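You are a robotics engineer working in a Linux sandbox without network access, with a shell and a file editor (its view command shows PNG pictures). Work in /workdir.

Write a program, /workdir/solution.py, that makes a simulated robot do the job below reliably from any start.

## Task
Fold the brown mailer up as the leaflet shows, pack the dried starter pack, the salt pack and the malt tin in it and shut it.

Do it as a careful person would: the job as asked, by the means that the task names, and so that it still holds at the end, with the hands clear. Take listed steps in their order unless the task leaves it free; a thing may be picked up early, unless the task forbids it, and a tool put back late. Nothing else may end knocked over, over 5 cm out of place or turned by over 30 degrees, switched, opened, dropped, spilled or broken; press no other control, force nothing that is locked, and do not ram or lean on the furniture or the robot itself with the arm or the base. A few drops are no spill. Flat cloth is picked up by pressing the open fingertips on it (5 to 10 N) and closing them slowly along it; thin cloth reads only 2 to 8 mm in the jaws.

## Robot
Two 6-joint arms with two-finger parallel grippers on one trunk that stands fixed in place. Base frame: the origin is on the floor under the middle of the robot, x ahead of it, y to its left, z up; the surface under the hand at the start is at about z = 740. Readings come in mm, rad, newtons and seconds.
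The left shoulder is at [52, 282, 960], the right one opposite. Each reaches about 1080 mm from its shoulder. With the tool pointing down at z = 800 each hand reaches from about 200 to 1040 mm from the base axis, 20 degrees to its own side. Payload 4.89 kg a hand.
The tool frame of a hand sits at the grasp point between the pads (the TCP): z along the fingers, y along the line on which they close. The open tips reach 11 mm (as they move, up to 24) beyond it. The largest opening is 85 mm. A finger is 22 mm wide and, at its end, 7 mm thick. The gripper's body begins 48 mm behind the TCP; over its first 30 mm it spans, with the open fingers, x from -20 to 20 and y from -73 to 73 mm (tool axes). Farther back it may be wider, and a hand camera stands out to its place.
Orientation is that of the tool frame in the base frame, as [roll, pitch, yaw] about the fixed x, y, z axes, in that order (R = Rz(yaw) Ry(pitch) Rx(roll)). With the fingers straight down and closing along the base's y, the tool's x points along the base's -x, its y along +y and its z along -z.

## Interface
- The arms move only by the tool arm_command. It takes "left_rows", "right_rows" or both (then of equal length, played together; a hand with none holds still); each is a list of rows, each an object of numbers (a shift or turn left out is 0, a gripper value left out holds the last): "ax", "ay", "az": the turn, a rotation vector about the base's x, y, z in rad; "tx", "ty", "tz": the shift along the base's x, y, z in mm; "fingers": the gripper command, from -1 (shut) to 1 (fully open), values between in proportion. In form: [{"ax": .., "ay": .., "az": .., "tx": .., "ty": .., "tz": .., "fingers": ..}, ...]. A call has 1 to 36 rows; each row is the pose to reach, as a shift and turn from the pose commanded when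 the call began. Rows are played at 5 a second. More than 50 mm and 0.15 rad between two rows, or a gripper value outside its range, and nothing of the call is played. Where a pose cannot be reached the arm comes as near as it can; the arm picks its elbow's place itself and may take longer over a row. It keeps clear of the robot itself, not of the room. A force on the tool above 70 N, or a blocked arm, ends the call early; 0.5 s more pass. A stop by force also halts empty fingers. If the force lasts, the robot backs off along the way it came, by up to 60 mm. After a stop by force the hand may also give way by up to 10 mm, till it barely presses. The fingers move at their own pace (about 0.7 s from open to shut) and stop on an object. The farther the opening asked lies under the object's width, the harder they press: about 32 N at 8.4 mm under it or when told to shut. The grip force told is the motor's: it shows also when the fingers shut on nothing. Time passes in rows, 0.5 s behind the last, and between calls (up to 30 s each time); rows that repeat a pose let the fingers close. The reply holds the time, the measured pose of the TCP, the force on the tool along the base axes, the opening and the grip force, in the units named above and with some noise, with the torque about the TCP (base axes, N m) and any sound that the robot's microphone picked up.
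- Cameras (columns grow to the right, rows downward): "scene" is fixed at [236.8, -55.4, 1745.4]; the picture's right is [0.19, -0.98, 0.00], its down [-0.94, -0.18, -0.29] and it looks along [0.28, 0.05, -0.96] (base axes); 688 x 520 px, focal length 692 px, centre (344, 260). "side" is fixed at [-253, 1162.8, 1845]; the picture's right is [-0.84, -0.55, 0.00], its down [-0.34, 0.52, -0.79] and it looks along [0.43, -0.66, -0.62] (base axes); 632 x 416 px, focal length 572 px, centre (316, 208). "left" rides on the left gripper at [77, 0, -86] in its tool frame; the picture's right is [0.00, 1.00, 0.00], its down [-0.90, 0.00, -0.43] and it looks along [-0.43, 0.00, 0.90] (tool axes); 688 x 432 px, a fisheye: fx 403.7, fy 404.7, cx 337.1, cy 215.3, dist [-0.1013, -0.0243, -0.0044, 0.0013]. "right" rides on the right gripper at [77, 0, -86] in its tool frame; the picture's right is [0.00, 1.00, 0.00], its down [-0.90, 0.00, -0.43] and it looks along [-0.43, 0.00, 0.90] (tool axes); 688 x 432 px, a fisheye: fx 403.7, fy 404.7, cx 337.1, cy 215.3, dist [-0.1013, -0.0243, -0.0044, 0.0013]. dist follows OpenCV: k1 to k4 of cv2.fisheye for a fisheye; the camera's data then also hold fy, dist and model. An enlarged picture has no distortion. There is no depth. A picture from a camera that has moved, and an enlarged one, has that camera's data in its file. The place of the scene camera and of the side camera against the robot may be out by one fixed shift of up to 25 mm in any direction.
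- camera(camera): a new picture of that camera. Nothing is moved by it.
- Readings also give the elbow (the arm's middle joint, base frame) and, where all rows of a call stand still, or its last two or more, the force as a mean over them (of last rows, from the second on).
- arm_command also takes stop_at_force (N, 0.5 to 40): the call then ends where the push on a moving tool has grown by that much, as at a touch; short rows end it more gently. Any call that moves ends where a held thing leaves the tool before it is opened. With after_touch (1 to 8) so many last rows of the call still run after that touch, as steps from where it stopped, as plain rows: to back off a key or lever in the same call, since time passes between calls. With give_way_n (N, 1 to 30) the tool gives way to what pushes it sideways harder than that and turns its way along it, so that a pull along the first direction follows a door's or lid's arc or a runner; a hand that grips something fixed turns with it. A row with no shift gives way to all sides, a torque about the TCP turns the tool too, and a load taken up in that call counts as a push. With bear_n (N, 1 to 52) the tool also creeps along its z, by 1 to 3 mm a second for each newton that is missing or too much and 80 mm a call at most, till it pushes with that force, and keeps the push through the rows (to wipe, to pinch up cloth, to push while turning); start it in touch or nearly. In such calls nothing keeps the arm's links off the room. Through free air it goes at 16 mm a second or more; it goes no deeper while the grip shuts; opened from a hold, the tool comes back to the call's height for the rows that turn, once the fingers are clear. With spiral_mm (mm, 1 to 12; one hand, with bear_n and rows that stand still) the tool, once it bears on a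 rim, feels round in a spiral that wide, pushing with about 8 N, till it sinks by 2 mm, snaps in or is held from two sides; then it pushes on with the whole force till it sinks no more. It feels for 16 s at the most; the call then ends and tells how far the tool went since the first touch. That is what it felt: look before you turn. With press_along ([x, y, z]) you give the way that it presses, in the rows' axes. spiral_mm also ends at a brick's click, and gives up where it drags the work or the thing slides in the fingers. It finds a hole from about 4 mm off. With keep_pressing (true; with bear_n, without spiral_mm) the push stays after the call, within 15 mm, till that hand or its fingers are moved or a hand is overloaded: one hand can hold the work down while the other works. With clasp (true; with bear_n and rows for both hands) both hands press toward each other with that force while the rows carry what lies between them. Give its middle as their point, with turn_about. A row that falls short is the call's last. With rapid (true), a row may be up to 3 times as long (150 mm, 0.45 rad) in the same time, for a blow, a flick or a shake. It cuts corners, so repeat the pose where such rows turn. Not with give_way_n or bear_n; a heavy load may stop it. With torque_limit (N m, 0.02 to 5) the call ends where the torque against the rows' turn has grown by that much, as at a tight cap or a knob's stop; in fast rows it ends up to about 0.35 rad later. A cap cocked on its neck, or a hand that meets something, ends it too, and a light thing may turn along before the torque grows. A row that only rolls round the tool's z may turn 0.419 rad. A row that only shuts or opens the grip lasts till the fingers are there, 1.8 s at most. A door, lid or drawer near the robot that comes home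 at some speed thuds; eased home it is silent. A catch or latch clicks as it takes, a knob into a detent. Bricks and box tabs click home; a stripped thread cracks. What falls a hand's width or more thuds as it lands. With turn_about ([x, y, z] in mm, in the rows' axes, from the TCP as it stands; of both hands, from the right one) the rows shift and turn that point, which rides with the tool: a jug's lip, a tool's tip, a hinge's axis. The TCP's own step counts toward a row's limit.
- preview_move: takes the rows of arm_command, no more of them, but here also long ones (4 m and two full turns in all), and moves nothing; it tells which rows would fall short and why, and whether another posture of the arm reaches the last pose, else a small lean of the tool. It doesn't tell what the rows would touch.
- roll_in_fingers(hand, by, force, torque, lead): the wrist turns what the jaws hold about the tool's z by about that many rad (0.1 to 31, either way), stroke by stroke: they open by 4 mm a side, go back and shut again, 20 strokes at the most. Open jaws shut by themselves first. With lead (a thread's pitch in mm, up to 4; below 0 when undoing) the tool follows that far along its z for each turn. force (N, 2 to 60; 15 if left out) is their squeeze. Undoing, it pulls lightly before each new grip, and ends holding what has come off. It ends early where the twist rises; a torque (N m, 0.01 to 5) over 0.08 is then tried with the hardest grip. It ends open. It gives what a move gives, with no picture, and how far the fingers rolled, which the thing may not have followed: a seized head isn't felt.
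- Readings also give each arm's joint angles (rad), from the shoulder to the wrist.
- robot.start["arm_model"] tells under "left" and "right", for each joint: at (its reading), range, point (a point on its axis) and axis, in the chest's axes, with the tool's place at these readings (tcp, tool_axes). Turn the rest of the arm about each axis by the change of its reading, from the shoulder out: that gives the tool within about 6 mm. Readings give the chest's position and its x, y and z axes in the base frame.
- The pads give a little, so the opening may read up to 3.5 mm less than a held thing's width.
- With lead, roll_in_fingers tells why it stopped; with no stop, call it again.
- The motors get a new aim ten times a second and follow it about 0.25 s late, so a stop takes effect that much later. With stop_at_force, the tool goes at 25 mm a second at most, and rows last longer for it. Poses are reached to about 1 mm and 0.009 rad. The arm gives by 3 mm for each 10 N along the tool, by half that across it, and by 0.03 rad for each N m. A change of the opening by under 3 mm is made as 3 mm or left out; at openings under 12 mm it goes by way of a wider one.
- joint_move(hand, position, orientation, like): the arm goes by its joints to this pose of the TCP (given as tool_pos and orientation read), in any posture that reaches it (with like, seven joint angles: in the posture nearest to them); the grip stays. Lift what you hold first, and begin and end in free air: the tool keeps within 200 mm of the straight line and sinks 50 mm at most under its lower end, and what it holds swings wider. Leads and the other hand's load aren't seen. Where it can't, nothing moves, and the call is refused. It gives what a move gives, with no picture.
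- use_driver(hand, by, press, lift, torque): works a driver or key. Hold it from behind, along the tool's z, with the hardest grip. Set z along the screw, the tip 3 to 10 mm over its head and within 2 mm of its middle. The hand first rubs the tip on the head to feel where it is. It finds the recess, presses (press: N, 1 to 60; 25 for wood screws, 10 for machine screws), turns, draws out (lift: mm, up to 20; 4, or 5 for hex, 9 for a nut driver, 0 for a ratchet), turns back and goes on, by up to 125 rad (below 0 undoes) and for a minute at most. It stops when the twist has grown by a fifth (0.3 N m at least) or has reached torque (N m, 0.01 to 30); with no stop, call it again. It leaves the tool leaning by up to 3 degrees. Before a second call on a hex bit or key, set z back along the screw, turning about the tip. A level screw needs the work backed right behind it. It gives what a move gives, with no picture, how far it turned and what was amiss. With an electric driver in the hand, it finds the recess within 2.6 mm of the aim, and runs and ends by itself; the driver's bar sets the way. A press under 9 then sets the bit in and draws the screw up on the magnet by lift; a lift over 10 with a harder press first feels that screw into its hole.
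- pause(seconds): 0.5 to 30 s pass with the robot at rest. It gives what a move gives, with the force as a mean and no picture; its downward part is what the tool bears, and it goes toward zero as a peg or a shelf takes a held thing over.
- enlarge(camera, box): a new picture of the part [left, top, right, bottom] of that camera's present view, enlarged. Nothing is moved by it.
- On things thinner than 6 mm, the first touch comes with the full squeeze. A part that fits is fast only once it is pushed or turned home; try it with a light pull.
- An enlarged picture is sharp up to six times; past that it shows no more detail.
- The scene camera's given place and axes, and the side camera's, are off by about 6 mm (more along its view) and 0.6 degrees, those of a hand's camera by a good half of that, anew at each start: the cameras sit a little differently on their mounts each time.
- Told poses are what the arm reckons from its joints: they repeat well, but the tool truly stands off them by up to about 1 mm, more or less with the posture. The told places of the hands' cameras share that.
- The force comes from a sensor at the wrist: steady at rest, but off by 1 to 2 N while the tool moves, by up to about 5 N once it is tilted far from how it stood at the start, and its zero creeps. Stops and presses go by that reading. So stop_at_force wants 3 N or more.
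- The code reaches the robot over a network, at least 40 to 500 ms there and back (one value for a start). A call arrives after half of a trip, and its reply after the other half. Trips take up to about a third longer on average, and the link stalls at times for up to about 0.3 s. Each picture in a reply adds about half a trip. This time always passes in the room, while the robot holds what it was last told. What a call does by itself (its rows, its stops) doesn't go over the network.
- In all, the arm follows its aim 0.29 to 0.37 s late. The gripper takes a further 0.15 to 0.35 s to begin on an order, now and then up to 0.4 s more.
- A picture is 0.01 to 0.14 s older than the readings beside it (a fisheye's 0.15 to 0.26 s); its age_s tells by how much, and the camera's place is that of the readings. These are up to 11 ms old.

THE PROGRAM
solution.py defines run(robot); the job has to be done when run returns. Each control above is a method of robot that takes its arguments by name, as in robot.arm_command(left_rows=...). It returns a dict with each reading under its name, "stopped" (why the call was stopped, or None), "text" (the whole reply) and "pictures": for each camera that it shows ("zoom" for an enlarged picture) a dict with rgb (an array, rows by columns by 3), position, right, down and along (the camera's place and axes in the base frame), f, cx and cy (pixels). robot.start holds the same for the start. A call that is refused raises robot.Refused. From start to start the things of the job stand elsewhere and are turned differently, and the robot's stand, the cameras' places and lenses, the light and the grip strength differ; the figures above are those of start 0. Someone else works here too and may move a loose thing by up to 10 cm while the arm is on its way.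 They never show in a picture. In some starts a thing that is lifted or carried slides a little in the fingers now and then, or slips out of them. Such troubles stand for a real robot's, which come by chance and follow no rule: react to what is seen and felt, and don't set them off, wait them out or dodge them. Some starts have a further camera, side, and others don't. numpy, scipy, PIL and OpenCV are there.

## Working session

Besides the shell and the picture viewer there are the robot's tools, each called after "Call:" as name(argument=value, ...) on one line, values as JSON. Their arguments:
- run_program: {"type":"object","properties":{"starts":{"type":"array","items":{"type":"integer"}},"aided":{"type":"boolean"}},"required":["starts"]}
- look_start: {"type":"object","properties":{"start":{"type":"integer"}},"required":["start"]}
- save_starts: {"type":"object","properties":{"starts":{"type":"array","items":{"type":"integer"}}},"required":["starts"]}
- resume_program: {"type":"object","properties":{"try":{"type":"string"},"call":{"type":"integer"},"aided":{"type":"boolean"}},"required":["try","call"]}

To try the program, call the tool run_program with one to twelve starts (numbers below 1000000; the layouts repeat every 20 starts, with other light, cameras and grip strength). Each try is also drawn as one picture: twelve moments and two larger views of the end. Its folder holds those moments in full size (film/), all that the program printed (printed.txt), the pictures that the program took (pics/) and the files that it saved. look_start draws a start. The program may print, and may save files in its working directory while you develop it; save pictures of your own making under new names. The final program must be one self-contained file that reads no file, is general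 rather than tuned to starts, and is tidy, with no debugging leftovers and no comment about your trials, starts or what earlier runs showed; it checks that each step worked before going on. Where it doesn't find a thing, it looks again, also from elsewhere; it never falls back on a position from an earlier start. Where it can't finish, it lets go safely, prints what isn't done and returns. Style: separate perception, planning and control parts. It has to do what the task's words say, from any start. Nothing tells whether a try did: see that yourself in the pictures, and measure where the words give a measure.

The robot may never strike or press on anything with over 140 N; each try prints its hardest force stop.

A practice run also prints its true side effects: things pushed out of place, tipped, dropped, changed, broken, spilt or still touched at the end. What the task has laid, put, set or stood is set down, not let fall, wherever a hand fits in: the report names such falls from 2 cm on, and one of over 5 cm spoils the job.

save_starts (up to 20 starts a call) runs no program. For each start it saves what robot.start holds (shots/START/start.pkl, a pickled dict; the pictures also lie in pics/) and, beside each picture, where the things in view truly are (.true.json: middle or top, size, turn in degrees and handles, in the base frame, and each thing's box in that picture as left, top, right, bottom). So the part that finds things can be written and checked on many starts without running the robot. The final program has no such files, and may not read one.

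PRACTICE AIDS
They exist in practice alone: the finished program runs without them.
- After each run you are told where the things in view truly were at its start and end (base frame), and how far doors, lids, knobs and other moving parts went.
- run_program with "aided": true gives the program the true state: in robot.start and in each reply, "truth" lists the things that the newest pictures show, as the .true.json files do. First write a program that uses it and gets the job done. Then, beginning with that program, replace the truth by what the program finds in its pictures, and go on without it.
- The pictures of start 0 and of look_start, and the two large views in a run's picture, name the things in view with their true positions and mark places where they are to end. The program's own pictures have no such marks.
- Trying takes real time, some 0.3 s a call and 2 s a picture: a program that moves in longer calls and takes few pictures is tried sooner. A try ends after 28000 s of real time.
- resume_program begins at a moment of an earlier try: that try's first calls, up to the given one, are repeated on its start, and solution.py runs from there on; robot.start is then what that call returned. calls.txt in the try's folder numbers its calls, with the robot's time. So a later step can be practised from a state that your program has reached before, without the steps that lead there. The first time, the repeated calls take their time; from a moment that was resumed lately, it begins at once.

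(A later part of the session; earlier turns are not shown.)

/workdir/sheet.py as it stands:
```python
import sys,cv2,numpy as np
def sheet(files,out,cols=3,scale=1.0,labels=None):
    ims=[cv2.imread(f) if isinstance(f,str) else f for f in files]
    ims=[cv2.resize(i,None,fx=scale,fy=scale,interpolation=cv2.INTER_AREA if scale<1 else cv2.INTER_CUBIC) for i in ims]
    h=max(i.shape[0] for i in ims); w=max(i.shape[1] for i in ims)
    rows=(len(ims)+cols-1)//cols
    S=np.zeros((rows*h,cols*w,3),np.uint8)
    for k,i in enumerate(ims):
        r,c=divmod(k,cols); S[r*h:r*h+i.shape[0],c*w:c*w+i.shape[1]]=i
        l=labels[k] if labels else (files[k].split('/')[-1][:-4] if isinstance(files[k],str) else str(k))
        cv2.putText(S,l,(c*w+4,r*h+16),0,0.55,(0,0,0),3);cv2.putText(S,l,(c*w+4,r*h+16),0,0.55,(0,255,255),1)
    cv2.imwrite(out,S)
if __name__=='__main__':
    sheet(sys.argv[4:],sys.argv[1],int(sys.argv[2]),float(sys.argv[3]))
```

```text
truly, at the end (base frame, mm): brown mailer middle [456.0, 219.0, 741.0], turned 0.0 degrees; dried starter pack middle [403.0, 216.0, 751.0], turned 89.0 degrees; brown mailer inside top [456.0, 223.0, 743.0], turned 0.0 degrees; salt pack middle [461.0, 224.0, 751.0], turned 91.0 degrees; malt tin middle [509.0, 242.0, 751.0], turned -148.0 degrees; airlock block middle [540.0, -470.0, 750.0], turned -90.0 degrees; mill deck middle [490.0, -893.0, 758.0], turned -90.0 degrees; airlock bell middle [355.0, -390.0, 755.0], turned -90.0 degrees; notched side panel middle [614.0, -902.0, 783.0], turned -90.0 degrees; yellow t-shirt middle [492.0, 839.0, 766.0], its own corners (two of the hem, then the upper outer ends) [[510.0, 831.0, 741.0], [476.0, 890.0, 741.0], [454.0, 926.0, 745.0], [558.0, 766.0, 741.0]], the middle of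 its top edge [492.0, 954.0, 741.0], 24% lying open; raisin jar middle [475.0, -340.0, 799.0], turned -90.0 degrees; plain back panel middle [650.0, -902.0, 783.0], turned -90.0 degrees; notched side panel middle [686.0, -902.0, 783.0], turned -90.0 degrees; panel rack middle [650.0, -902.0, 750.0], turned -90.0 degrees
truly, parts that move: brown mailer lid turns from 90 (shut) to 0 (open) degrees: -0 at the start, -2.4 to 90.5 on the way, 90.5 at the end; brown mailer right lid wing turns from 90 (shut) to 0 (open) degrees: 0 at the start, 0 to 158.5 on the way, 90.6 at the end; brown mailer tuck flap turns from 90 (shut) to 0 (open) degrees: -0 at the start, -0.7 to 108.1 on the way, 89.1 at the end; brown mailer back wall turns from 90 (shut) to 0 (open) degrees: -0 at the start, -0 to 91.3 on the way, 91 at the end; brown mailer right back ear turns from 90 (shut) to 0 (open) degrees: 0 at the start, -3.2 to 148.9 on the way, 89.5 at the end; brown mailer left lid wing turns from 90 (shut) to 0 (open) degrees: 0 at the start, -1.3 to 159 on the way, 90.9 at the end; brown mailer left back ear turns from 90 (shut) to 0 (open) degrees: 0 at the start, -1.1 to 150.3 on the way, 89.5 at the end; brown mailer right outer wall turns from 90 (shut) to 0 (open) degrees: -0 at the start, -0 to 90.4 on the way, 89.6 at the end
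The mailer is folded, packed and shut.

start 108: the program ran to its end; ended at 920 s after 423 calls; force stops 0; side effects: none; picture: runs/046_start108/film.png
truly, at the start (base frame, mm): brown mailer middle [497.0, 162.0, 741.0], turned 115.0 degrees; dried starter pack middle [432.0, -210.0, 748.0], turned -78.0 degrees; brown mailer inside top [493.0, 161.0, 743.0], turned 115.0 degrees; salt pack middle [678.0, -174.0, 748.0], turned -174.0 degrees; malt tin middle [585.0, -120.0, 748.0], turned 95.0 degrees; lid disc middle [640.0, -310.0, 750.0], turned -90.0 degrees; brown mailer front wall middle [571.0, 197.0, 741.0], turned to 0.0 degrees (shut 90.0, open 0.0); brown mailer right front ear middle [522.0, 298.0, 741.0], turned to -0.0 degrees (shut 90.0, open 0.0); brown mailer right outer wall middle [444.0, 274.0, 741.0], turned to -0.0 degrees (shut 90.0, open 0.0); brown mailer right wall top middle [429.0, 305.0, 741.0], turned to -0.0 degrees (shut 90.0, open 0.0); jar seal middle [545.0, -300.0, 745.0], turned -90.0 degrees; brown mailer back wall middle [423.0, 127.0, 741.0], turned to -0.0 degrees (shut 90.0, open 0.0); brown mailer right back ear middle [376.0, 229.0, 741.0], turned to 0.0 degrees (shut 90.0, open 0.0); brown mailer right inner wall middle [415.0, 335.0, 741.0], turned to 0.0 degrees (shut 90.0, open 0.0); raisin jar middle [575.0, -440.0, 799.0], turned -90.0 degrees; brown mailer left front ear middle [618.0, 95.0, 741.0], turned to -0.0 degrees (shut 90.0, open 0.0)
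truly, at the end (base frame, mm): brown mailer middle [456.0, 219.0, 741.0], turned 1.0 degrees; dried starter pack middle [402.0, 216.0, 751.0], turned 89.0 degrees; brown mailer inside top [456.0, 223.0, 743.0], turned 1.0 degrees; salt pack middle [461.0, 223.0, 751.0], turned -89.0 degrees; malt tin middle [511.0, 244.0, 751.0], turned -169.0 degrees; airlock bell middle [455.0, -490.0, 755.0], turned -90.0 degrees; raisin jar middle [575.0, -440.0, 799.0], turned -90.0 degrees; airlock block middle [640.0, -570.0, 750.0], turned -90.0 degrees; bored bung middle [455.0, -395.0, 749.0], turned -90.0 degrees
truly, parts that move: brown mailer front wall turns from 90 (shut) to 0 (open) degrees: 0 at the start, 0 to 145.2 on the way, 89.3 at the end; brown mailer right front ear turns from 90 (shut) to 0 (open) degrees: -0 at the start, -20.1 to 156.6 on the way, 89.4 at the end; brown mailer right outer wall turns from 90 (shut) to 0 (open) degrees: -0 at the start, -0 to 90.4 on the way, 89.6 at the end; brown mailer right wall top turns from 90 (shut) to 0 (open) degrees: -0 at the start, -0.6 to 99.4 on the way, 93.6 at the end; brown mailer back wall turns from 90 (shut) to 0 (open) degrees: -0 at the start, -0 to 91.3 on the way, 91 at the end; brown mailer right back ear turns from 90 (shut) to 0 (open) degrees: 0 at the start, -3.2 to 149.9 on the way, 89.5 at the end; brown mailer right inner wall turns from 90 (shut) to 0 (open) degrees: 0 at the start, 0 to 109.3 on the way, 85.7 at the end; brown mailer left front ear turns from 90 (shut) to 0 (open) degrees: -0 at the start, -20.1 to 156.9 on the way, 89.4 at the end
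packing the three things: the thing was not where the fingers closed
The mailer is folded, packed and shut.

start 110: the program ran to its end; ended at 939 s after 407 calls; force stops 0; side effects: none; picture: runs/046_start110/film.png
truly, at the start (base frame, mm): brown mailer middle [363.0, 209.0, 741.0], turned -85.0 degrees; dried starter pack middle [502.0, -206.0, 748.0], turned 98.0 degrees; brown mailer inside top [367.0, 210.0, 743.0], turned -85.0 degrees; salt pack middle [321.0, -210.0, 748.0], turned 114.0 degrees; malt tin middle [298.0, -125.0, 748.0], turned 75.0 degrees; leaflet middle [724.0, 26.0, 873.0], turned -97.0 degrees; brown mailer left lid wing middle [515.0, 328.0, 741.0], turned to 0.0 degrees (shut 90.0, open 0.0); brown mailer tuck flap middle [601.0, 231.0, 741.0], turned to -0.0 degrees (shut 90.0, open 0.0); leaflet middle [704.0, -490.0, 873.0], turned -90.0 degrees; brown mailer lid middle [525.0, 224.0, 741.0], turned to -0.0 degrees (shut 90.0, open 0.0); brown mailer left back ear middle [433.0, 329.0, 741.0], turned to 0.0 degrees (shut 90.0, open 0.0); lid disc middle [490.0, -360.0, 750.0], turned -90.0 degrees; brown mailer back wall middle [445.0, 217.0, 741.0], turned to -0.0 degrees (shut 90.0, open 0.0); brown mailer right lid wing middle [535.0, 120.0, 741.0], turned to 0.0 degrees (shut 90.0, open 0.0); brown mailer left outer wall middle [352.0, 333.0, 741.0], turned to -0.0 degrees (shut 90.0, open 0.0); brown mailer left wall top middle [349.0, 366.0, 741.0], turned to -0.0 degrees (shut 90.0, open 0.0)
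truly, at the end (base frame, mm): brown mailer middle [431.0, 217.0, 741.0], turned 0.0 degrees; dried starter pack middle [376.0, 213.0, 751.0], turned -92.0 degrees; brown mailer inside top [431.0, 221.0, 743.0], turned 0.0 degrees; salt pack middle [436.0, 218.0, 751.0], turned -89.0 degrees; malt tin middle [485.0, 241.0, 751.0], turned 170.0 degrees; airlock block middle [490.0, -620.0, 750.0], turned -90.0 degrees; raisin jar middle [425.0, -490.0, 799.0], turned -90.0 degrees; airlock bell middle [305.0, -540.0, 755.0], turned -90.0 degrees; bored bung middle [305.0, -445.0, 749.0], turned -90.0 degrees; leaflet middle [704.0, -490.0, 873.0], turned -90.0 degrees; yellow t-shirt middle [442.0, 688.0, 765.0], its own corners (two of the hem, then the upper outer ends) [[460.0, 681.0, 741.0], [426.0, 740.0, 741.0], [404.0, 776.0, 745.0], [508.0, 616.0, 741.0]], the middle of its top edge [441.0, 806.0, 741.0], 24% lying open; lid disc middle [490.0, -360.0, 750.0], turned -90.0 degrees; jar seal middle [395.0, -350.0, 745.0], turned -90.0 degrees; stoneware weight middle [305.0, -360.0, 752.0], turned -90.0 degrees
truly, parts that move: brown mailer left lid wing turns from 90 (shut) to 0 (open) degrees: 0 at the start, -1.4 to 159.1 on the way, 91.4 at the end; brown mailer tuck flap turns from 90 (shut) to 0 (open) degrees: -0 at the start, -0.6 to 110.5 on the way, 88.3 at the end; brown mailer lid turns from 90 (shut) to 0 (open) degrees: -0 at the start, -2.3 to 91.3 on the way, 91.3 at the end; brown mailer left back ear turns from 90 (shut) to 0 (open) degrees: 0 at the start, -1.2 to 151.4 on the way, 89.5 at the end; brown mailer back wall turns from 90 (shut) to 0 (open) degrees: -0 at the start, -0 to 91.3 on the way, 91 at the end; brown mailer right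 lid wing turns from 90 (shut) to 0 (open) degrees: 0 at the start, 0 to 158.6 on the way, 91.3 at the end; brown mailer left outer wall turns from 90 (shut) to 0 (open) degrees: -0 at the start, -0 to 90.4 on the way, 89.6 at the end; brown mailer left wall top turns from 90 (shut) to 0 (open) degrees: -0 at the start, -0 to 99.5 on the way, 93.5 at the end
The mailer is folded, packed and shut.

start 111: the program ran to its end; ended at 961 s after 405 calls; force stops 0; side effects: none; picture: runs/046_start111/film.png
truly, at the start (base frame, mm): brown mailer middle [442.0, 252.0, 741.0], turned -27.0 degrees; dried starter pack middle [569.0, -131.0, 748.0], turned -146.0 degrees; brown mailer inside top [444.0, 256.0, 743.0], turned -27.0 degrees; salt pack middle [349.0, -48.0, 748.0], turned -32.0 degrees; malt tin middle [484.0, -43.0, 748.0], turned -100.0 degrees; lid disc middle [590.0, -260.0, 750.0], turned -90.0 degrees; jar seal middle [495.0, -250.0, 745.0], turned -90.0 degrees; raisin jar middle [525.0, -390.0, 799.0], turned -90.0 degrees; leaflet middle [804.0, -390.0, 873.0], turned -90.0 degrees; brown mailer right back ear middle [579.0, 273.0, 741.0], turned to 0.0 degrees (shut 90.0, open 0.0); brown mailer right lid wing middle [609.0, 350.0, 741.0], turned to 0.0 degrees (shut 90.0, open 0.0); brown mailer back wall middle [479.0, 325.0, 741.0], turned to -0.0 degrees (shut 90.0, open 0.0); brown mailer lid middle [515.0, 397.0, 741.0], turned to -0.0 degrees (shut 90.0, open 0.0); stoneware weight middle [405.0, -260.0, 752.0], turned -90.0 degrees; brown mailer right outer wall middle [553.0, 196.0, 741.0], turned to -0.0 degrees (shut 90.0, open 0.0); brown mailer right wall top middle [583.0, 181.0, 741.0], turned to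 -0.0 degrees (shut 90.0, open 0.0)
truly, at the end (base frame, mm): brown mailer middle [448.0, 219.0, 741.0], turned 0.0 degrees; dried starter pack middle [393.0, 216.0, 751.0], turned -91.0 degrees; brown mailer inside top [448.0, 223.0, 743.0], turned 0.0 degrees; salt pack middle [453.0, 223.0, 751.0], turned 91.0 degrees; malt tin middle [502.0, 239.0, 751.0], turned -10.0 degrees; airlock bell middle [405.0, -440.0, 755.0], turned -90.0 degrees; airlock block middle [590.0, -520.0, 750.0], turned -90.0 degrees; raisin jar middle [525.0, -390.0, 799.0], turned -90.0 degrees; mill deck middle [540.0, -943.0, 758.0], turned -90.0 degrees; deck rest middle [540.0, -943.0, 746.0], turned -90.0 degrees; bored bung middle [405.0, -345.0, 749.0], turned -90.0 degrees; yellow t-shirt middle [542.0, 789.0, 766.0], its own corners (two of the hem, then the upper outer ends) [[560.0, 781.0, 741.0], [526.0, 840.0, 741.0], [504.0, 876.0, 745.0], [608.0, 716.0, 741.0]], the middle of its top edge [542.0, 904.0, 741.0], 24% lying open
truly, parts that move: brown mailer right back ear turns from 90 (shut) to 0 (open) degrees: 0 at the start, -3.3 to 149.6 on the way, 89.5 at the end; brown mailer right lid wing turns from 90 (shut) to 0 (open) degrees: 0 at the start, 0 to 159.8 on the way, 91.5 at the end; brown mailer back wall turns from 90 (shut) to 0 (open) degrees: -0 at the start, -0 to 91.3 on the way, 90.9 at the end; brown mailer lid turns from 90 (shut) to 0 (open) degrees: -0 at the start, -2.5 to 90.6 on the way, 90.6 at the end; brown mailer right outer wall turns from 90 (shut) to 0 (open) degrees: -0 at the start, -0 to 90.4 on the way, 89.6 at the end; brown mailer right wall top turns from 90 (shut) to 0 (open) degrees: -0 at the start, -0.7 to 98.7 on the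 way, 93.8 at the end; brown mailer right front ear turns from 90 (shut) to 0 (open) degrees: -0 at the start, -19.2 to 156.6 on the way, 89.4 at the end; brown mailer right inner wall turns from 90 (shut) to 0 (open) degrees: -0 at the start, -0 to 109.1 on the way, 85.5 at the end
The mailer is folded, packed and shut.

start 275: the program ran to its end; ended at 985 s after 433 calls; force stops 0; side effects: none; picture: runs/046_start275/film.png
truly, at the start (base frame, mm): brown mailer middle [438.0, 126.0, 741.0], turned -105.0 degrees; dried starter pack middle [510.0, -120.0, 748.0], turned 171.0 degrees; brown mailer inside top [442.0, 125.0, 743.0], turned -105.0 degrees; salt pack middle [635.0, -127.0, 748.0], turned 94.0 degrees; malt tin middle [382.0, -257.0, 748.0], turned 127.0 degrees; leaflet middle [804.0, -490.0, 873.0], turned -90.0 degrees; lid disc middle [590.0, -360.0, 750.0], turned -90.0 degrees; brown mailer left lid wing middle [623.0, 183.0, 741.0], turned to 0.0 degrees (shut 90.0, open 0.0); brown mailer left back ear middle [546.0, 213.0, 741.0], turned to 0.0 degrees (shut 90.0, open 0.0); raisin jar middle [525.0, -490.0, 799.0], turned -90.0 degrees; brown mailer lid middle [595.0, 83.0, 741.0], turned to -0.0 degrees (shut 90.0, open 0.0); brown mailer back wall middle [517.0, 104.0, 741.0], turned to -0.0 degrees (shut 90.0, open 0.0); brown mailer left outer wall middle [471.0, 245.0, 741.0], turned to -0.0 degrees (shut 90.0, open 0.0); brown mailer left wall top middle [480.0, 278.0, 741.0], turned to -0.0 degrees (shut 90.0, open 0.0); brown mailer left inner wall middle [489.0, 310.0, 741.0], turned to -0.0 degrees (shut 90.0, open 0.0); brown mailer tuck flap middle [669.0, 62.0, 741.0], turned to -0.0 degrees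 (shut 90.0, open 0.0)
truly, at the end (base frame, mm): brown mailer middle [434.0, 220.0, 741.0], turned 0.0 degrees; dried starter pack middle [380.0, 219.0, 751.0], turned -91.0 degrees; brown mailer inside top [434.0, 224.0, 743.0], turned 0.0 degrees; salt pack middle [439.0, 224.0, 751.0], turned -90.0 degrees; malt tin middle [489.0, 240.0, 751.0], turned -113.0 degrees; airlock bell middle [405.0, -540.0, 755.0], turned -90.0 degrees; raisin jar middle [525.0, -490.0, 799.0], turned -90.0 degrees; airlock block middle [590.0, -620.0, 750.0], turned -90.0 degrees; bored bung middle [405.0, -445.0, 749.0], turned -90.0 degrees; stoneware weight middle [405.0, -360.0, 752.0], turned -90.0 degrees; jar seal middle [495.0, -350.0, 745.0], turned -90.0 degrees; lid disc middle [590.0, -360.0, 750.0], turned -90.0 degrees
truly, parts that move: brown mailer left lid wing turns from 90 (shut) to 0 (open) degrees: 0 at the start, -1.4 to 156.9 on the way, 89.5 at the end; brown mailer left back ear turns from 90 (shut) to 0 (open) degrees: 0 at the start, -1.1 to 149.6 on the way, 89.5 at the end; brown mailer lid turns from 90 (shut) to 0 (open) degrees: -0 at the start, -2.3 to 91.5 on the way, 91.5 at the end; brown mailer back wall turns from 90 (shut) to 0 (open) degrees: -0 at the start, -0 to 91.3 on the way, 91 at the end; brown mailer left outer wall turns from 90 (shut) to 0 (open) degrees: -0 at the start, -0 to 90.4 on the way, 89.6 at the end; brown mailer left wall top turns from 90 (shut) to 0 (open) degrees: -0 at the start, -0 to 99.3 on the way, 94.5 at the end; brown mailer left inner wall turns from 90 (shut) to 0 (open) degrees: -0 at the start, -0 to 110 on the way, 84.8 at the end; brown mailer tuck flap turns from 90 (shut) to 0 (open) degrees: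 -0 at the start, -0.2 to 111.4 on the way, 88.1 at the end
packing the three things: the thing slipped out of the fingers
The mailer is folded, packed and shut.

start 116: the program ran to its end; ended at 689 s after 346 calls; force stops 0; side effects: none; picture: runs/046_start116/film.png
truly, at the start (base frame, mm): brown mailer middle [468.0, 216.0, 741.0], turned 32.0 degrees; dried starter pack middle [516.0, -213.0, 748.0], turned -66.0 degrees; brown mailer inside top [466.0, 220.0, 743.0], turned 32.0 degrees; salt pack middle [412.0, 3.0, 748.0], turned -110.0 degrees; malt tin middle [625.0, 36.0, 748.0], turned 170.0 degrees; brown mailer right back ear middle [519.0, 345.0, 741.0], turned to 0.0 degrees (shut 90.0, open 0.0); brown mailer right lid wing middle [469.0, 409.0, 741.0], turned to 0.0 degrees (shut 90.0, open 0.0); brown mailer right wall top middle [601.0, 301.0, 741.0], turned to -0.0 degrees (shut 90.0, open 0.0); brown mailer right inner wall middle [629.0, 318.0, 741.0], turned to -0.0 degrees (shut 90.0, open 0.0); brown mailer right outer wall middle [572.0, 283.0, 741.0], turned to -0.0 degrees (shut 90.0, open 0.0); lid disc middle [540.0, -310.0, 750.0], turned -90.0 degrees; leaflet middle [804.0, 62.0, 873.0], turned -90.0 degrees; jar seal middle [445.0, -300.0, 745.0], turned -90.0 degrees; brown mailer back wall middle [424.0, 286.0, 741.0], turned to -0.0 degrees (shut 90.0, open 0.0); brown mailer lid middle [381.0, 353.0, 741.0], turned to -0.0 degrees (shut 90.0, open 0.0); brown mailer left front ear middle [416.0, 88.0, 741.0], turned to -0.0 degrees (shut 90.0, open 0.0)
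truly, at the end (base frame, mm): brown mailer middle [442.0, 451.0, 741.0], turned -126.0 degrees; dried starter pack middle [512.0, -214.0, 748.0], turned -66.0 degrees; brown mailer inside top [446.0, 449.0, 743.0], turned -126.0 degrees; salt pack middle [412.0, 3.0, 748.0], turned -110.0 degrees; malt tin middle [498.0, 241.0, 748.0], turned 175.0 degrees; airlock block middle [540.0, -570.0, 750.0], turned -90.0 degrees; raisin jar middle [475.0, -440.0, 799.0], turned -90.0 degrees; airlock bell middle [355.0, -490.0, 755.0], turned -90.0 degrees; bored bung middle [355.0, -395.0, 749.0], turned -90.0 degrees; yellow t-shirt middle [492.0, 739.0, 766.0], its own corners (two of the hem, then the upper outer ends) [[510.0, 731.0, 741.0], [476.0, 790.0, 741.0], [454.0, 826.0, 745.0], [558.0, 666.0, 741.0]], the middle of its top edge [492.0, 854.0, 741.0], 24% lying open; mill deck middle [490.0, -993.0, 758.0], turned -90.0 degrees; leaflet middle [754.0, -440.0, 873.0], turned -90.0 degrees; deck rest middle [490.0, -993.0, 746.0], turned -90.0 degrees
truly, parts that move: brown mailer right back ear turns from 90 (shut) to 0 (open) degrees: 0 at the start, -3 to 149.5 on the way, 89.5 at the end; brown mailer right lid wing turns from 90 (shut) to 0 (open) degrees: 0 at the start, 0 to 1.5 on the way, 1.5 at the end; brown mailer right wall top turns from 90 (shut) to 0 (open) degrees: -0 at the start, -0.6 to 99.1 on the way, 93.4 at the end; brown mailer right inner wall turns from 90 (shut) to 0 (open) degrees: -0 at the start, -0 to 109.4 on the way, 85.9 at the end; brown mailer right outer wall turns from 90 (shut) to 0 (open) degrees: -0 at the start, -0 to 90.4 on the way, 89.6 at the end; brown mailer back wall turns from 90 (shut) to 0 (open) degrees: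 -0 at the start, -0 to 90.9 on the way, 90.9 at the end; brown mailer lid turns from 90 (shut) to 0 (open) degrees: -0 at the start, -0.2 to 12 on the way, 1.5 at the end; brown mailer left front ear turns from 90 (shut) to 0 (open) degrees: -0 at the start, -19.4 to 156 on the way, 89.4 at the end
packing the three things: the thing was not where the fingers closed
packing the three things: the mailer is not where it was expected
packing the three things: the right hand fell 449 mm short
packing the three things: the right hand fell 448 mm short
Stopped: the right hand fell 448 mm short. Not done: packing the three things; folding the lid's flap and wings; shutting the lid.

start 119: the program ran to its end; ended at 857 s after 412 calls; force stops 0; side effects: none; picture: runs/046_start119/film.png
truly, at the start (base frame, mm): brown mailer middle [297.0, 175.0, 741.0], turned -90.0 degrees; dried starter pack middle [323.0, -165.0, 748.0], turned 4.0 degrees; brown mailer inside top [301.0, 175.0, 743.0], turned -90.0 degrees; salt pack middle [487.0, -152.0, 748.0], turned -68.0 degrees; malt tin middle [515.0, -10.0, 748.0], turned 152.0 degrees; leaflet middle [704.0, -390.0, 873.0], turned -90.0 degrees; lid disc middle [490.0, -260.0, 750.0], turned -90.0 degrees; raisin jar middle [425.0, -390.0, 799.0], turned -90.0 degrees; jar seal middle [395.0, -250.0, 745.0], turned -90.0 degrees; brown mailer left lid wing middle [459.0, 280.0, 741.0], turned to 0.0 degrees (shut 90.0, open 0.0); leaflet middle [743.0, 99.0, 873.0], turned -96.0 degrees; brown mailer tuck flap middle [536.0, 176.0, 741.0], turned to -0.0 degrees (shut 90.0, open 0.0); stoneware weight middle [305.0, -260.0, 752.0], turned -90.0 degrees; bored bung middle [305.0, -345.0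, 749.0], turned -90.0 degrees; brown mailer left back ear middle [377.0, 288.0, 741.0], turned to 0.0 degrees (shut 90.0, open 0.0); airlock block middle [490.0, -520.0, 750.0], turned -90.0 degrees
truly, at the end (base frame, mm): brown mailer middle [417.0, 223.0, 741.0], turned 0.0 degrees; dried starter pack middle [368.0, 220.0, 751.0], turned 90.0 degrees; brown mailer inside top [417.0, 227.0, 743.0], turned 0.0 degrees; salt pack middle [421.0, 225.0, 751.0], turned 90.0 degrees; malt tin middle [472.0, 247.0, 751.0], turned -115.0 degrees; airlock block middle [490.0, -520.0, 750.0], turned -90.0 degrees; raisin jar middle [425.0, -390.0, 799.0], turned -90.0 degrees; yellow t-shirt middle [442.0, 789.0, 766.0], its own corners (two of the hem, then the upper outer ends) [[460.0, 781.0, 741.0], [426.0, 840.0, 741.0], [404.0, 876.0, 745.0], [508.0, 716.0, 741.0]], the middle of its top edge [442.0, 904.0, 741.0], 24% lying open; airlock bell middle [305.0, -440.0, 755.0], turned -90.0 degrees; mill deck middle [440.0, -943.0, 758.0], turned -90.0 degrees; deck rest middle [440.0, -943.0, 746.0], turned -90.0 degrees; notched side panel middle [564.0, -952.0, 783.0], turned -90.0 degrees; plain back panel middle [600.0, -952.0, 783.0], turned -90.0 degrees; leaflet middle [704.0, -390.0, 873.0], turned -90.0 degrees; notched side panel middle [636.0, -952.0, 783.0], turned -90.0 degrees; bored bung middle [305.0, -345.0, 749.0], turned -90.0 degrees
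truly, parts that move: brown mailer left lid wing turns from 90 (shut) to 0 (open) degrees: 0 at the start, -1.3 to 158.8 on the way, 90.6 at the end; brown mailer tuck flap turns from 90 (shut) to 0 (open) degrees: -0 at the start, -0.9 to 110.3 on the way, 88.1 at the end; brown mailer left back ear turns from 90 (shut) to 0 (open) degrees: 0 at the start, -1.1 to 148.8 on the way, 89.5 at the end; brown mailer back wall turns from 90 (shut) to 0 (open) degrees: -0 at the start, -0.2 to 91.3 on the way, 91 at the end; brown mailer lid turns from 90 (shut) to 0 (open) degrees: -0 at the start, -2.5 to 91.5 on the way, 91.5 at the end; brown mailer left outer wall turns from 90 (shut) to 0 (open) degrees: -0 at the start, -0 to 90.4 on the way, 89.6 at the end; brown mailer left wall top turns from 90 (shut) to 0 (open) degrees: -0 at the start, -0 to 99.5 on the way, 94.5 at the end; brown mailer right back ear turns from 90 (shut) to 0 (open) degrees: 0 at the start, -3.2 to 149.2 on the way, 89.4 at the end
The mailer is folded, packed and shut.

start 122: the program ran to its end; ended at 1011 s after 432 calls; force stops 0; side effects: none; picture: runs/046_start122/film.png
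truly, at the start (base frame, mm): brown mailer middle [294.0, 229.0, 741.0], turned -82.0 degrees; dried starter pack middle [270.0, -150.0, 748.0], turned 84.0 degrees; brown mailer inside top [298.0, 230.0, 743.0], turned -82.0 degrees; salt pack middle [517.0, 30.0, 748.0], turned -13.0 degrees; malt tin middle [402.0, -20.0, 748.0], turned 114.0 degrees; brown mailer left lid wing middle [440.0, 356.0, 741.0], turned to 0.0 degrees (shut 90.0, open 0.0); brown mailer left back ear middle [358.0, 352.0, 741.0], turned to 0.0 degrees (shut 90.0, open 0.0); brown mailer tuck flap middle [531.0, 264.0, 741.0], turned to -0.0 degrees (shut 90.0, open 0.0); leaflet middle [704.0, -390.0, 873.0], turned -90.0 degrees; brown mailer lid middle [455.0, 253.0, 741.0], turned to -0.0 degrees (shut 90.0, open 0.0); lid disc middle [490.0, -260.0, 750.0], turned -90.0 degrees; brown mailer left inner wall middle [267.0, 418.0, 741.0], turned to -0.0 degrees (shut 90.0, open 0.0); brown mailer left wall top middle [271.0, 385.0, 741.0], turned to -0.0 degrees (shut 90.0, open 0.0); brown mailer back wall middle [376.0, 241.0, 741.0], turned to -0.0 degrees (shut 90.0, open 0.0); brown mailer left outer wall middle [276.0, 352.0, 741.0], turned to -0.0 degrees (shut 90.0, open 0.0); jar seal middle [395.0, -250.0, 745.0], turned -90.0 degrees
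truly, at the end (base frame, mm): brown mailer middle [456.0, 217.0, 741.0], turned 1.0 degrees; dried starter pack middle [402.0, 212.0, 751.0], turned 89.0 degrees; brown mailer inside top [456.0, 221.0, 743.0], turned 1.0 degrees; salt pack middle [462.0, 222.0, 751.0], turned 91.0 degrees; malt tin middle [508.0, 242.0, 751.0], turned -153.0 degrees; airlock block middle [490.0, -520.0, 750.0], turned -90.0 degrees; raisin jar middle [425.0, -390.0, 799.0], turned -90.0 degrees; yellow t-shirt middle [442.0, 789.0, 766.0], its own corners (two of the hem, then the upper outer ends) [[460.0, 781.0, 741.0], [426.0, 840.0, 741.0], [404.0, 876.0, 745.0], [508.0, 716.0, 741.0]], the middle of its top edge [442.0, 904.0, 741.0], 24% lying open; airlock bell middle [305.0, -440.0, 755.0], turned -90.0 degrees; mill deck middle [440.0, -943.0, 758.0], turned -90.0 degrees; deck rest middle [440.0, -943.0, 746.0], turned -90.0 degrees; notched side panel middle [564.0, -952.0, 783.0], turned -90.0 degrees; plain back panel middle [600.0, -952.0, 783.0], turned -90.0 degrees; leaflet middle [704.0, -390.0, 873.0], turned -90.0 degrees; notched side panel middle [636.0, -952.0, 783.0], turned -90.0 degrees; bored bung middle [305.0, -345.0, 749.0], turned -90.0 degrees
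truly, parts that move: brown mailer left lid wing turns from 90 (shut) to 0 (open) degrees: 0 at the start, -1.3 to 158.9 on the way, 91 at the end; brown mailer left back ear turns from 90 (shut) to 0 (open) degrees: 0 at the start, -1.2 to 151.7 on the way, 89.5 at the end; brown mailer tuck flap turns from 90 (shut) to 0 (open) degrees: -0 at the start, -0 to 109.4 on the way, 88.5 at the end; brown mailer lid turns from 90 (shut) to 0 (open) degrees: -0 at the start, -2.6 to 91.1 on the way, 91.1 at the end; brown mailer left inner wall turns from 90 (shut) to 0 (open) degrees: -0 at the start, -0 to 109.6 on the way, 84.9 at the end; brown mailer left wall top turns from 90 (shut) to 0 (open) degrees: -0 at the start, -0 to 99.1 on the way, 94.5 at the end; brown mailer back wall turns from 90 (shut) to 0 (open) degrees: -0 at the start, -0.2 to 91.3 on the way, 90.9 at the end; brown mailer left outer wall turns from 90 (shut) to 0 (open) degrees: -0 at the start, -0 to 90.4 on the way, 89.6 at the end
The mailer is folded, packed and shut.

start 138: the program ran to its end; ended at 635 s after 281 calls; force stops 2, the hardest at 70 N; side effects: none; picture: runs/046_start138/film.png
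truly, at the start (base frame, mm): brown mailer middle [449.0, 197.0, 741.0], turned 132.0 degrees; dried starter pack middle [245.0, -171.0, 748.0], turned 161.0 degrees; brown mailer inside top [446.0, 195.0, 743.0], turned 132.0 degrees; salt pack middle [328.0, -99.0, 748.0], turned -178.0 degrees; malt tin middle [502.0, -42.0, 748.0], turned 90.0 degrees; brown mailer front wall middle [510.0, 252.0, 741.0], turned to 0.0 degrees (shut 90.0, open 0.0); brown mailer right front ear middle [434.0, 335.0, 741.0], turned to -0.0 degrees (shut 90.0, open 0.0); lid disc middle [490.0, -260.0, 750.0], turned -90.0 degrees; leaflet middle [744.0, 222.0, 873.0], turned -88.0 degrees; brown mailer right outer wall middle [366.0, 290.0, 741.0], turned to -0.0 degrees (shut 90.0, open 0.0); jar seal middle [395.0, -250.0, 745.0], turned -90.0 degrees; raisin jar middle [425.0, -390.0, 799.0], turned -90.0 degrees; leaflet middle [704.0, -390.0, 873.0], turned -90.0 degrees; brown mailer left front ear middle [584.0, 168.0, 741.0], turned to -0.0 degrees (shut 90.0, open 0.0); brown mailer right wall top middle [344.0, 315.0, 741.0], turned to -0.0 degrees (shut 90.0, open 0.0); brown mailer right inner wall middle [322.0, 339.0, 741.0], turned to -0.0 degrees (shut 90.0, open 0.0)
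truly, at the end (base frame, mm): brown mailer middle [467.0, 279.0, 741.0], turned -90.0 degrees; dried starter pack middle [245.0, -171.0, 748.0], turned 161.0 degrees; brown mailer inside top [471.0, 279.0, 743.0], turned -90.0 degrees; salt pack middle [328.0, -100.0, 748.0], turned -179.0 degrees; malt tin middle [503.0, -43.0, 748.0], turned 88.0 degrees; airlock block middle [490.0, -520.0, 750.0], turned -90.0 degrees; raisin jar middle [425.0, -390.0, 799.0], turned -90.0 degrees; yellow t-shirt middle [442.0, 789.0, 766.0], its own corners (two of the hem, then the upper outer ends) [[460.0, 781.0, 741.0], [426.0, 840.0, 741.0], [404.0, 876.0, 745.0], [508.0, 716.0, 741.0]], the middle of its top edge [442.0, 904.0, 741.0], 24% lying open; airlock bell middle [305.0, -440.0, 755.0], turned -90.0 degrees; mill deck middle [440.0, -943.0, 758.0], turned -90.0 degrees; deck rest middle [440.0, -943.0, 746.0], turned -90.0 degrees; notched side panel middle [564.0, -952.0, 783.0], turned -90.0 degrees; plain back panel middle [600.0, -952.0, 783.0], turned -90.0 degrees; leaflet middle [704.0, -390.0, 873.0], turned -90.0 degrees; notched side panel middle [636.0, -952.0, 783.0], turned -90.0 degrees; bored bung middle [305.0, -345.0, 749.0], turned -90.0 degrees
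truly, parts that move: brown mailer front wall turns from 90 (shut) to 0 (open) degrees: 0 at the start, 0 to 145.4 on the way, 88.5 at the end; brown mailer right front ear turns from 90 (shut) to 0 (open) degrees: -0 at the start, -20.5 to 156.8 on the way, 89.4 at the end; brown mailer right outer wall turns from 90 (shut) to 0 (open) degrees: -0 at the start, -0 to 90.4 on the way, 89.6 at the end; brown mailer left front ear turns from 90 (shut) to 0 (open) degrees: -0 at the start, -41.8 to -0 on the way, -19.2 at the end; brown mailer right wall top turns from 90 (shut) to 0 (open) degrees: -0 at the start, -0.6 to 98.5 on the way, 81.1 at the end; brown mailer right inner wall turns from 90 (shut) to 0 (open) degrees: -0 at the start, -0 to 110.5 on the way, 98.2 at the end; brown mailer left lid wing turns from 90 (shut) to 0 (open) degrees: 0 at the start, 0 to 0.3 on the way, 0.2 at the end; brown mailer left inner wall turns from 90 (shut) to 0 (open) degrees: -0 at the start, -0 to 12.7 on the way, 1.1 at the end
locking the side walls: the left hand was stopped: stopped in row 10 (left hand): the force on the tool passed its limit at 70 N (the readings are from after the stop); the commanded pose is now the measured one
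locking the side walls: the left hand fell 9 mm short
locking the side walls: the left hand was stopped: stopped in row 10 (left hand): the force on the tool passed its limit at 70 N (the readings are from after the stop); the commanded pose is now the measured one
Stopped: the left hand was stopped: stopped in row 10 (left hand): the force on the tool passed its limit at 70 N (the readings are from after the stop); the commanded pose is now the measured one. Not done: locking the side walls; packing the three things; folding the lid's flap and wings; shutting the lid.
```

View /workdir/runs/046_start116/film.png

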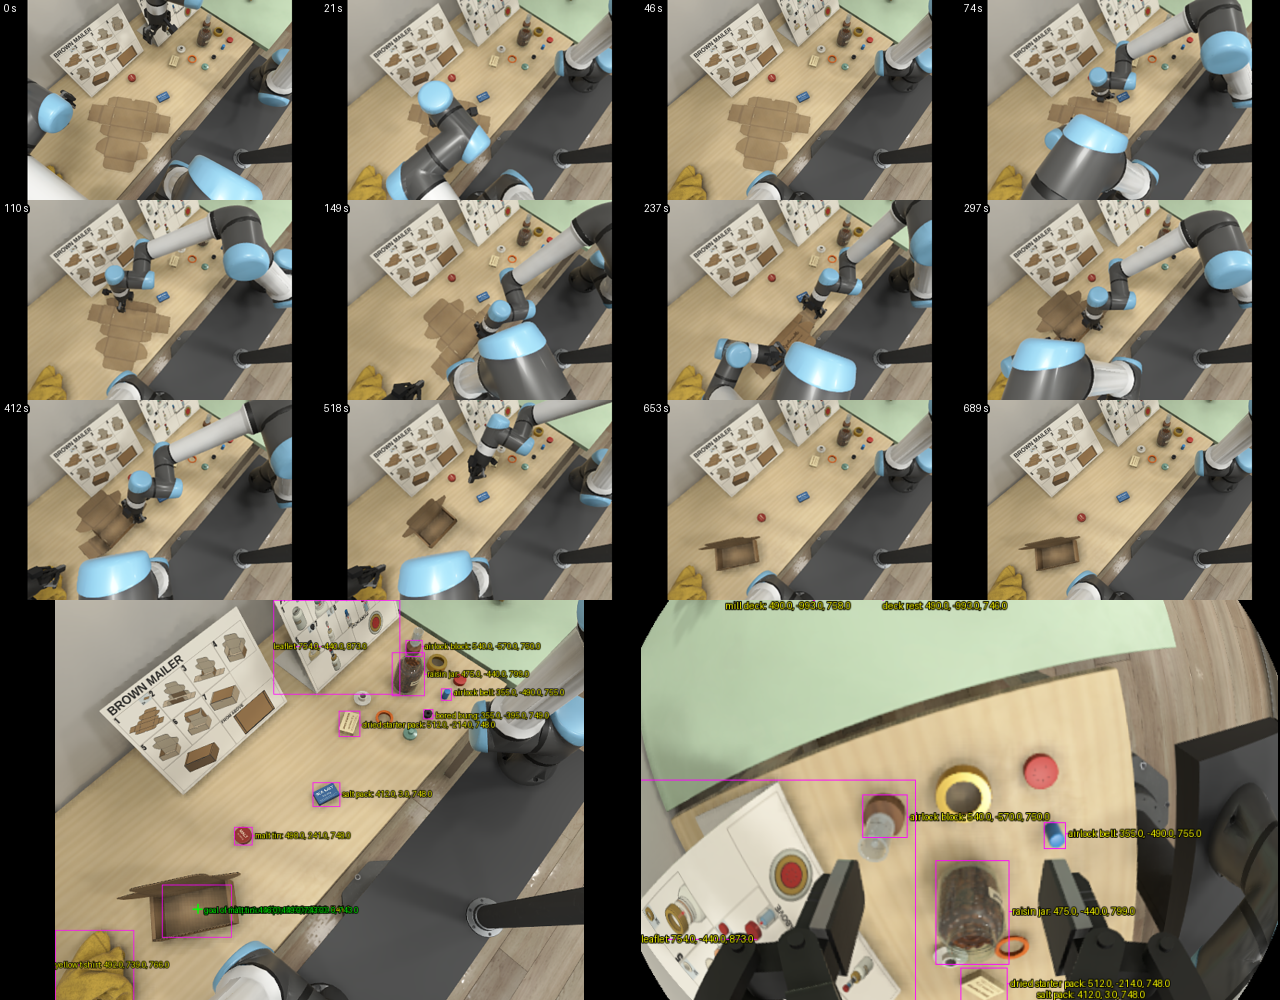

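```bash
cd /workdir; ls runs/046_start116 runs/046_start116/film; ls runs/046_start116/pics | grep png | tail -42 | tr '\n' ' '; sed -n 250,346p runs/046_start116/calls.txt | cut -c1-110 | grep -v arm_command | head -60
```

```text
runs/046_start116:
calls.txt
film
film.png
pics
printed.txt
solution.py

runs/046_start116/film:
00_0s.png
01_21s.png
02_46s.png
03_74s.png
04_110s.png
05_149s.png
06_237s.png
07_297s.png
08_412s.png
09_518s.png
10_653s.png
11_689s.png
191_right.png 199_zoom.png 201_right.png 205_zoom.png 206_left.png 207_right.png 213_zoom.png 214_left.png 223_zoom.png 224_left.png 229_zoom.png 230_left.png 231_right.png 239_zoom.png 240_right.png 252_zoom.png 253_left.png 270_zoom.png 271_right.png 289_zoom.png 290_left.png 291_right.png 294_right.png 304_zoom.png 305_zoom.png 309_right.png 312_right.png 318_zoom.png 331_zoom.png 334_right.png 340_zoom.png 349_zoom.png 350_scene.png 351_zoom.png 352_zoom.png 355_right.png 361_zoom.png 371_zoom.png 372_zoom.png 375_right.png 381_zoom.png 391_zoom.png 250 518.6 s camera
251 518.7 s camera
253 523.1 s pause
254 523.1 s camera
264 545.3 s enlarge
265 545.7 s enlarge
267 552.4 s pause
268 552.5 s camera
270 554.8 s pause
271 554.8 s camera
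277 563.5 s enlarge
289 585.8 s enlarge
291 591.0 s pause
292 591.1 s camera
298 600.0 s enlarge
306 615.6 s enlarge
307 616.0 s camera
308 616.5 s enlarge
309 616.9 s enlarge
311 623.5 s pause
312 623.6 s camera
318 632.4 s enlarge
327 652.8 s enlarge
328 653.2 s enlarge
330 659.9 s pause
331 660.0 s camera
337 668.7 s enlarge
346 688.9 s enlarge
```

```bash
cd /workdir && P=runs/046_start116/pics; python3 sheet.py view/a.png 4 0.46 $P/289_zoom.png $P/294_right.png $P/304_zoom.png $P/309_right.png $P/318_zoom.png $P/331_zoom.png $P/334_right.png $P/340_zoom.png $P/349_zoom.png $P/350_scene.png $P/351_zoom.png $P/361_zoom.png
```

```text
(no output)
```

View /workdir/view/a.png

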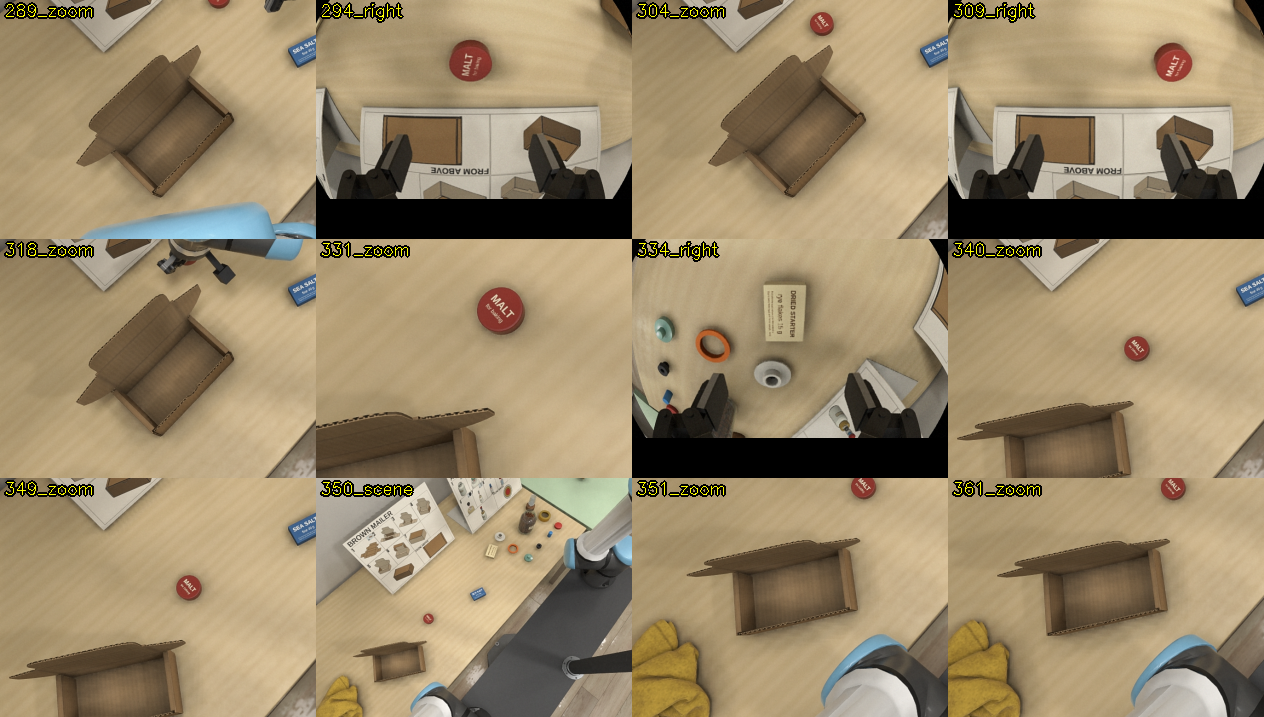

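```bash
cd /workdir && P=runs/046_start138/pics; ls $P | grep png | tr '\n' ' '; grep -v arm_command runs/046_start138/calls.txt | sed -n 20,62p | tr '\n' ';'
```

```text
000_left.png 000_right.png 000_scene.png 000_side.png 004_scene.png 008_left.png 012_left.png 018_right.png 022_right.png 025_scene.png 026_scene.png 027_left.png 028_right.png 040_zoom.png 041_left.png 067_zoom.png 068_scene.png 069_left.png 070_right.png 084_zoom.png 101_zoom.png 102_left.png 131_zoom.png 132_left.png 133_right.png 134_zoom.png 136_left.png 137_right.png 147_zoom.png 148_left.png 152_zoom.png 153_left.png 166_zoom.png 167_left.png 171_zoom.png 172_left.png 173_right.png 181_zoom.png 182_right.png 187_zoom.png 188_right.png 200_zoom.png 201_right.png 210_zoom.png 211_right.png 215_zoom.png 216_left.png 217_right.png 226_zoom.png 227_left.png 236_zoom.png 237_left.png 241_zoom.png 242_left.png 243_right.png 250_zoom.png 251_right.png 263_zoom.png 264_left.png 274_zoom.png 277_zoom.png 278_left.png 279_right.png 286_zoom.png 287_left.png 297_zoom.png 300_zoom.png 301_left.png 302_right.png 312_zoom.png 313_left.png 323_zoom.png 54 118.1 s camera;65 149.9 s enlarge;77 196.2 s pause;79 199.1 s enlarge;80 199.4 s camera;99 258.6 s pause;105 271.4 s enlarge;106 271.8 s camera;107 272.2 s camera;108 273.6 s enlarge;109 274.0 s camera;110 274.4 s camera;119 289.4 s enlarge;120 289.9 s camera;124 302.2 s enlarge;125 302.6 s camera;128 313.9 s pause;133 329.9 s pause;136 335.1 s enlarge;137 335.5 s camera;141 341.6 s enlarge;142 342.0 s camera;143 342.4 s camera;150 356.1 s enlarge;151 356.5 s camera;155 370.6 s enlarge;156 371.1 s camera;159 382.4 s pause;164 398.6 s pause;167 403.7 s enlarge;168 404.1 s camera;176 423.9 s enlarge;177 424.3 s camera;181 431.7 s enlarge;182 432.0 s camera;183 432.4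 s camera;191 446.0 s enlarge;192 446.4 s camera;200 467.5 s enlarge;201 467.9 s camera;205 473.9 s enlarge;206 474.3 s camera;207 474.7 s camera;
```

```bash
cd /workdir && P=runs/046_start138/pics; python3 sheet.py view/a.png 4 0.46 $P/131_zoom.png $P/132_left.png $P/147_zoom.png $P/148_left.png $P/152_zoom.png $P/153_left.png $P/166_zoom.png $P/167_left.png $P/171_zoom.png $P/172_left.png $P/200_zoom.png $P/215_zoom.png
```

```text
(no output)
```

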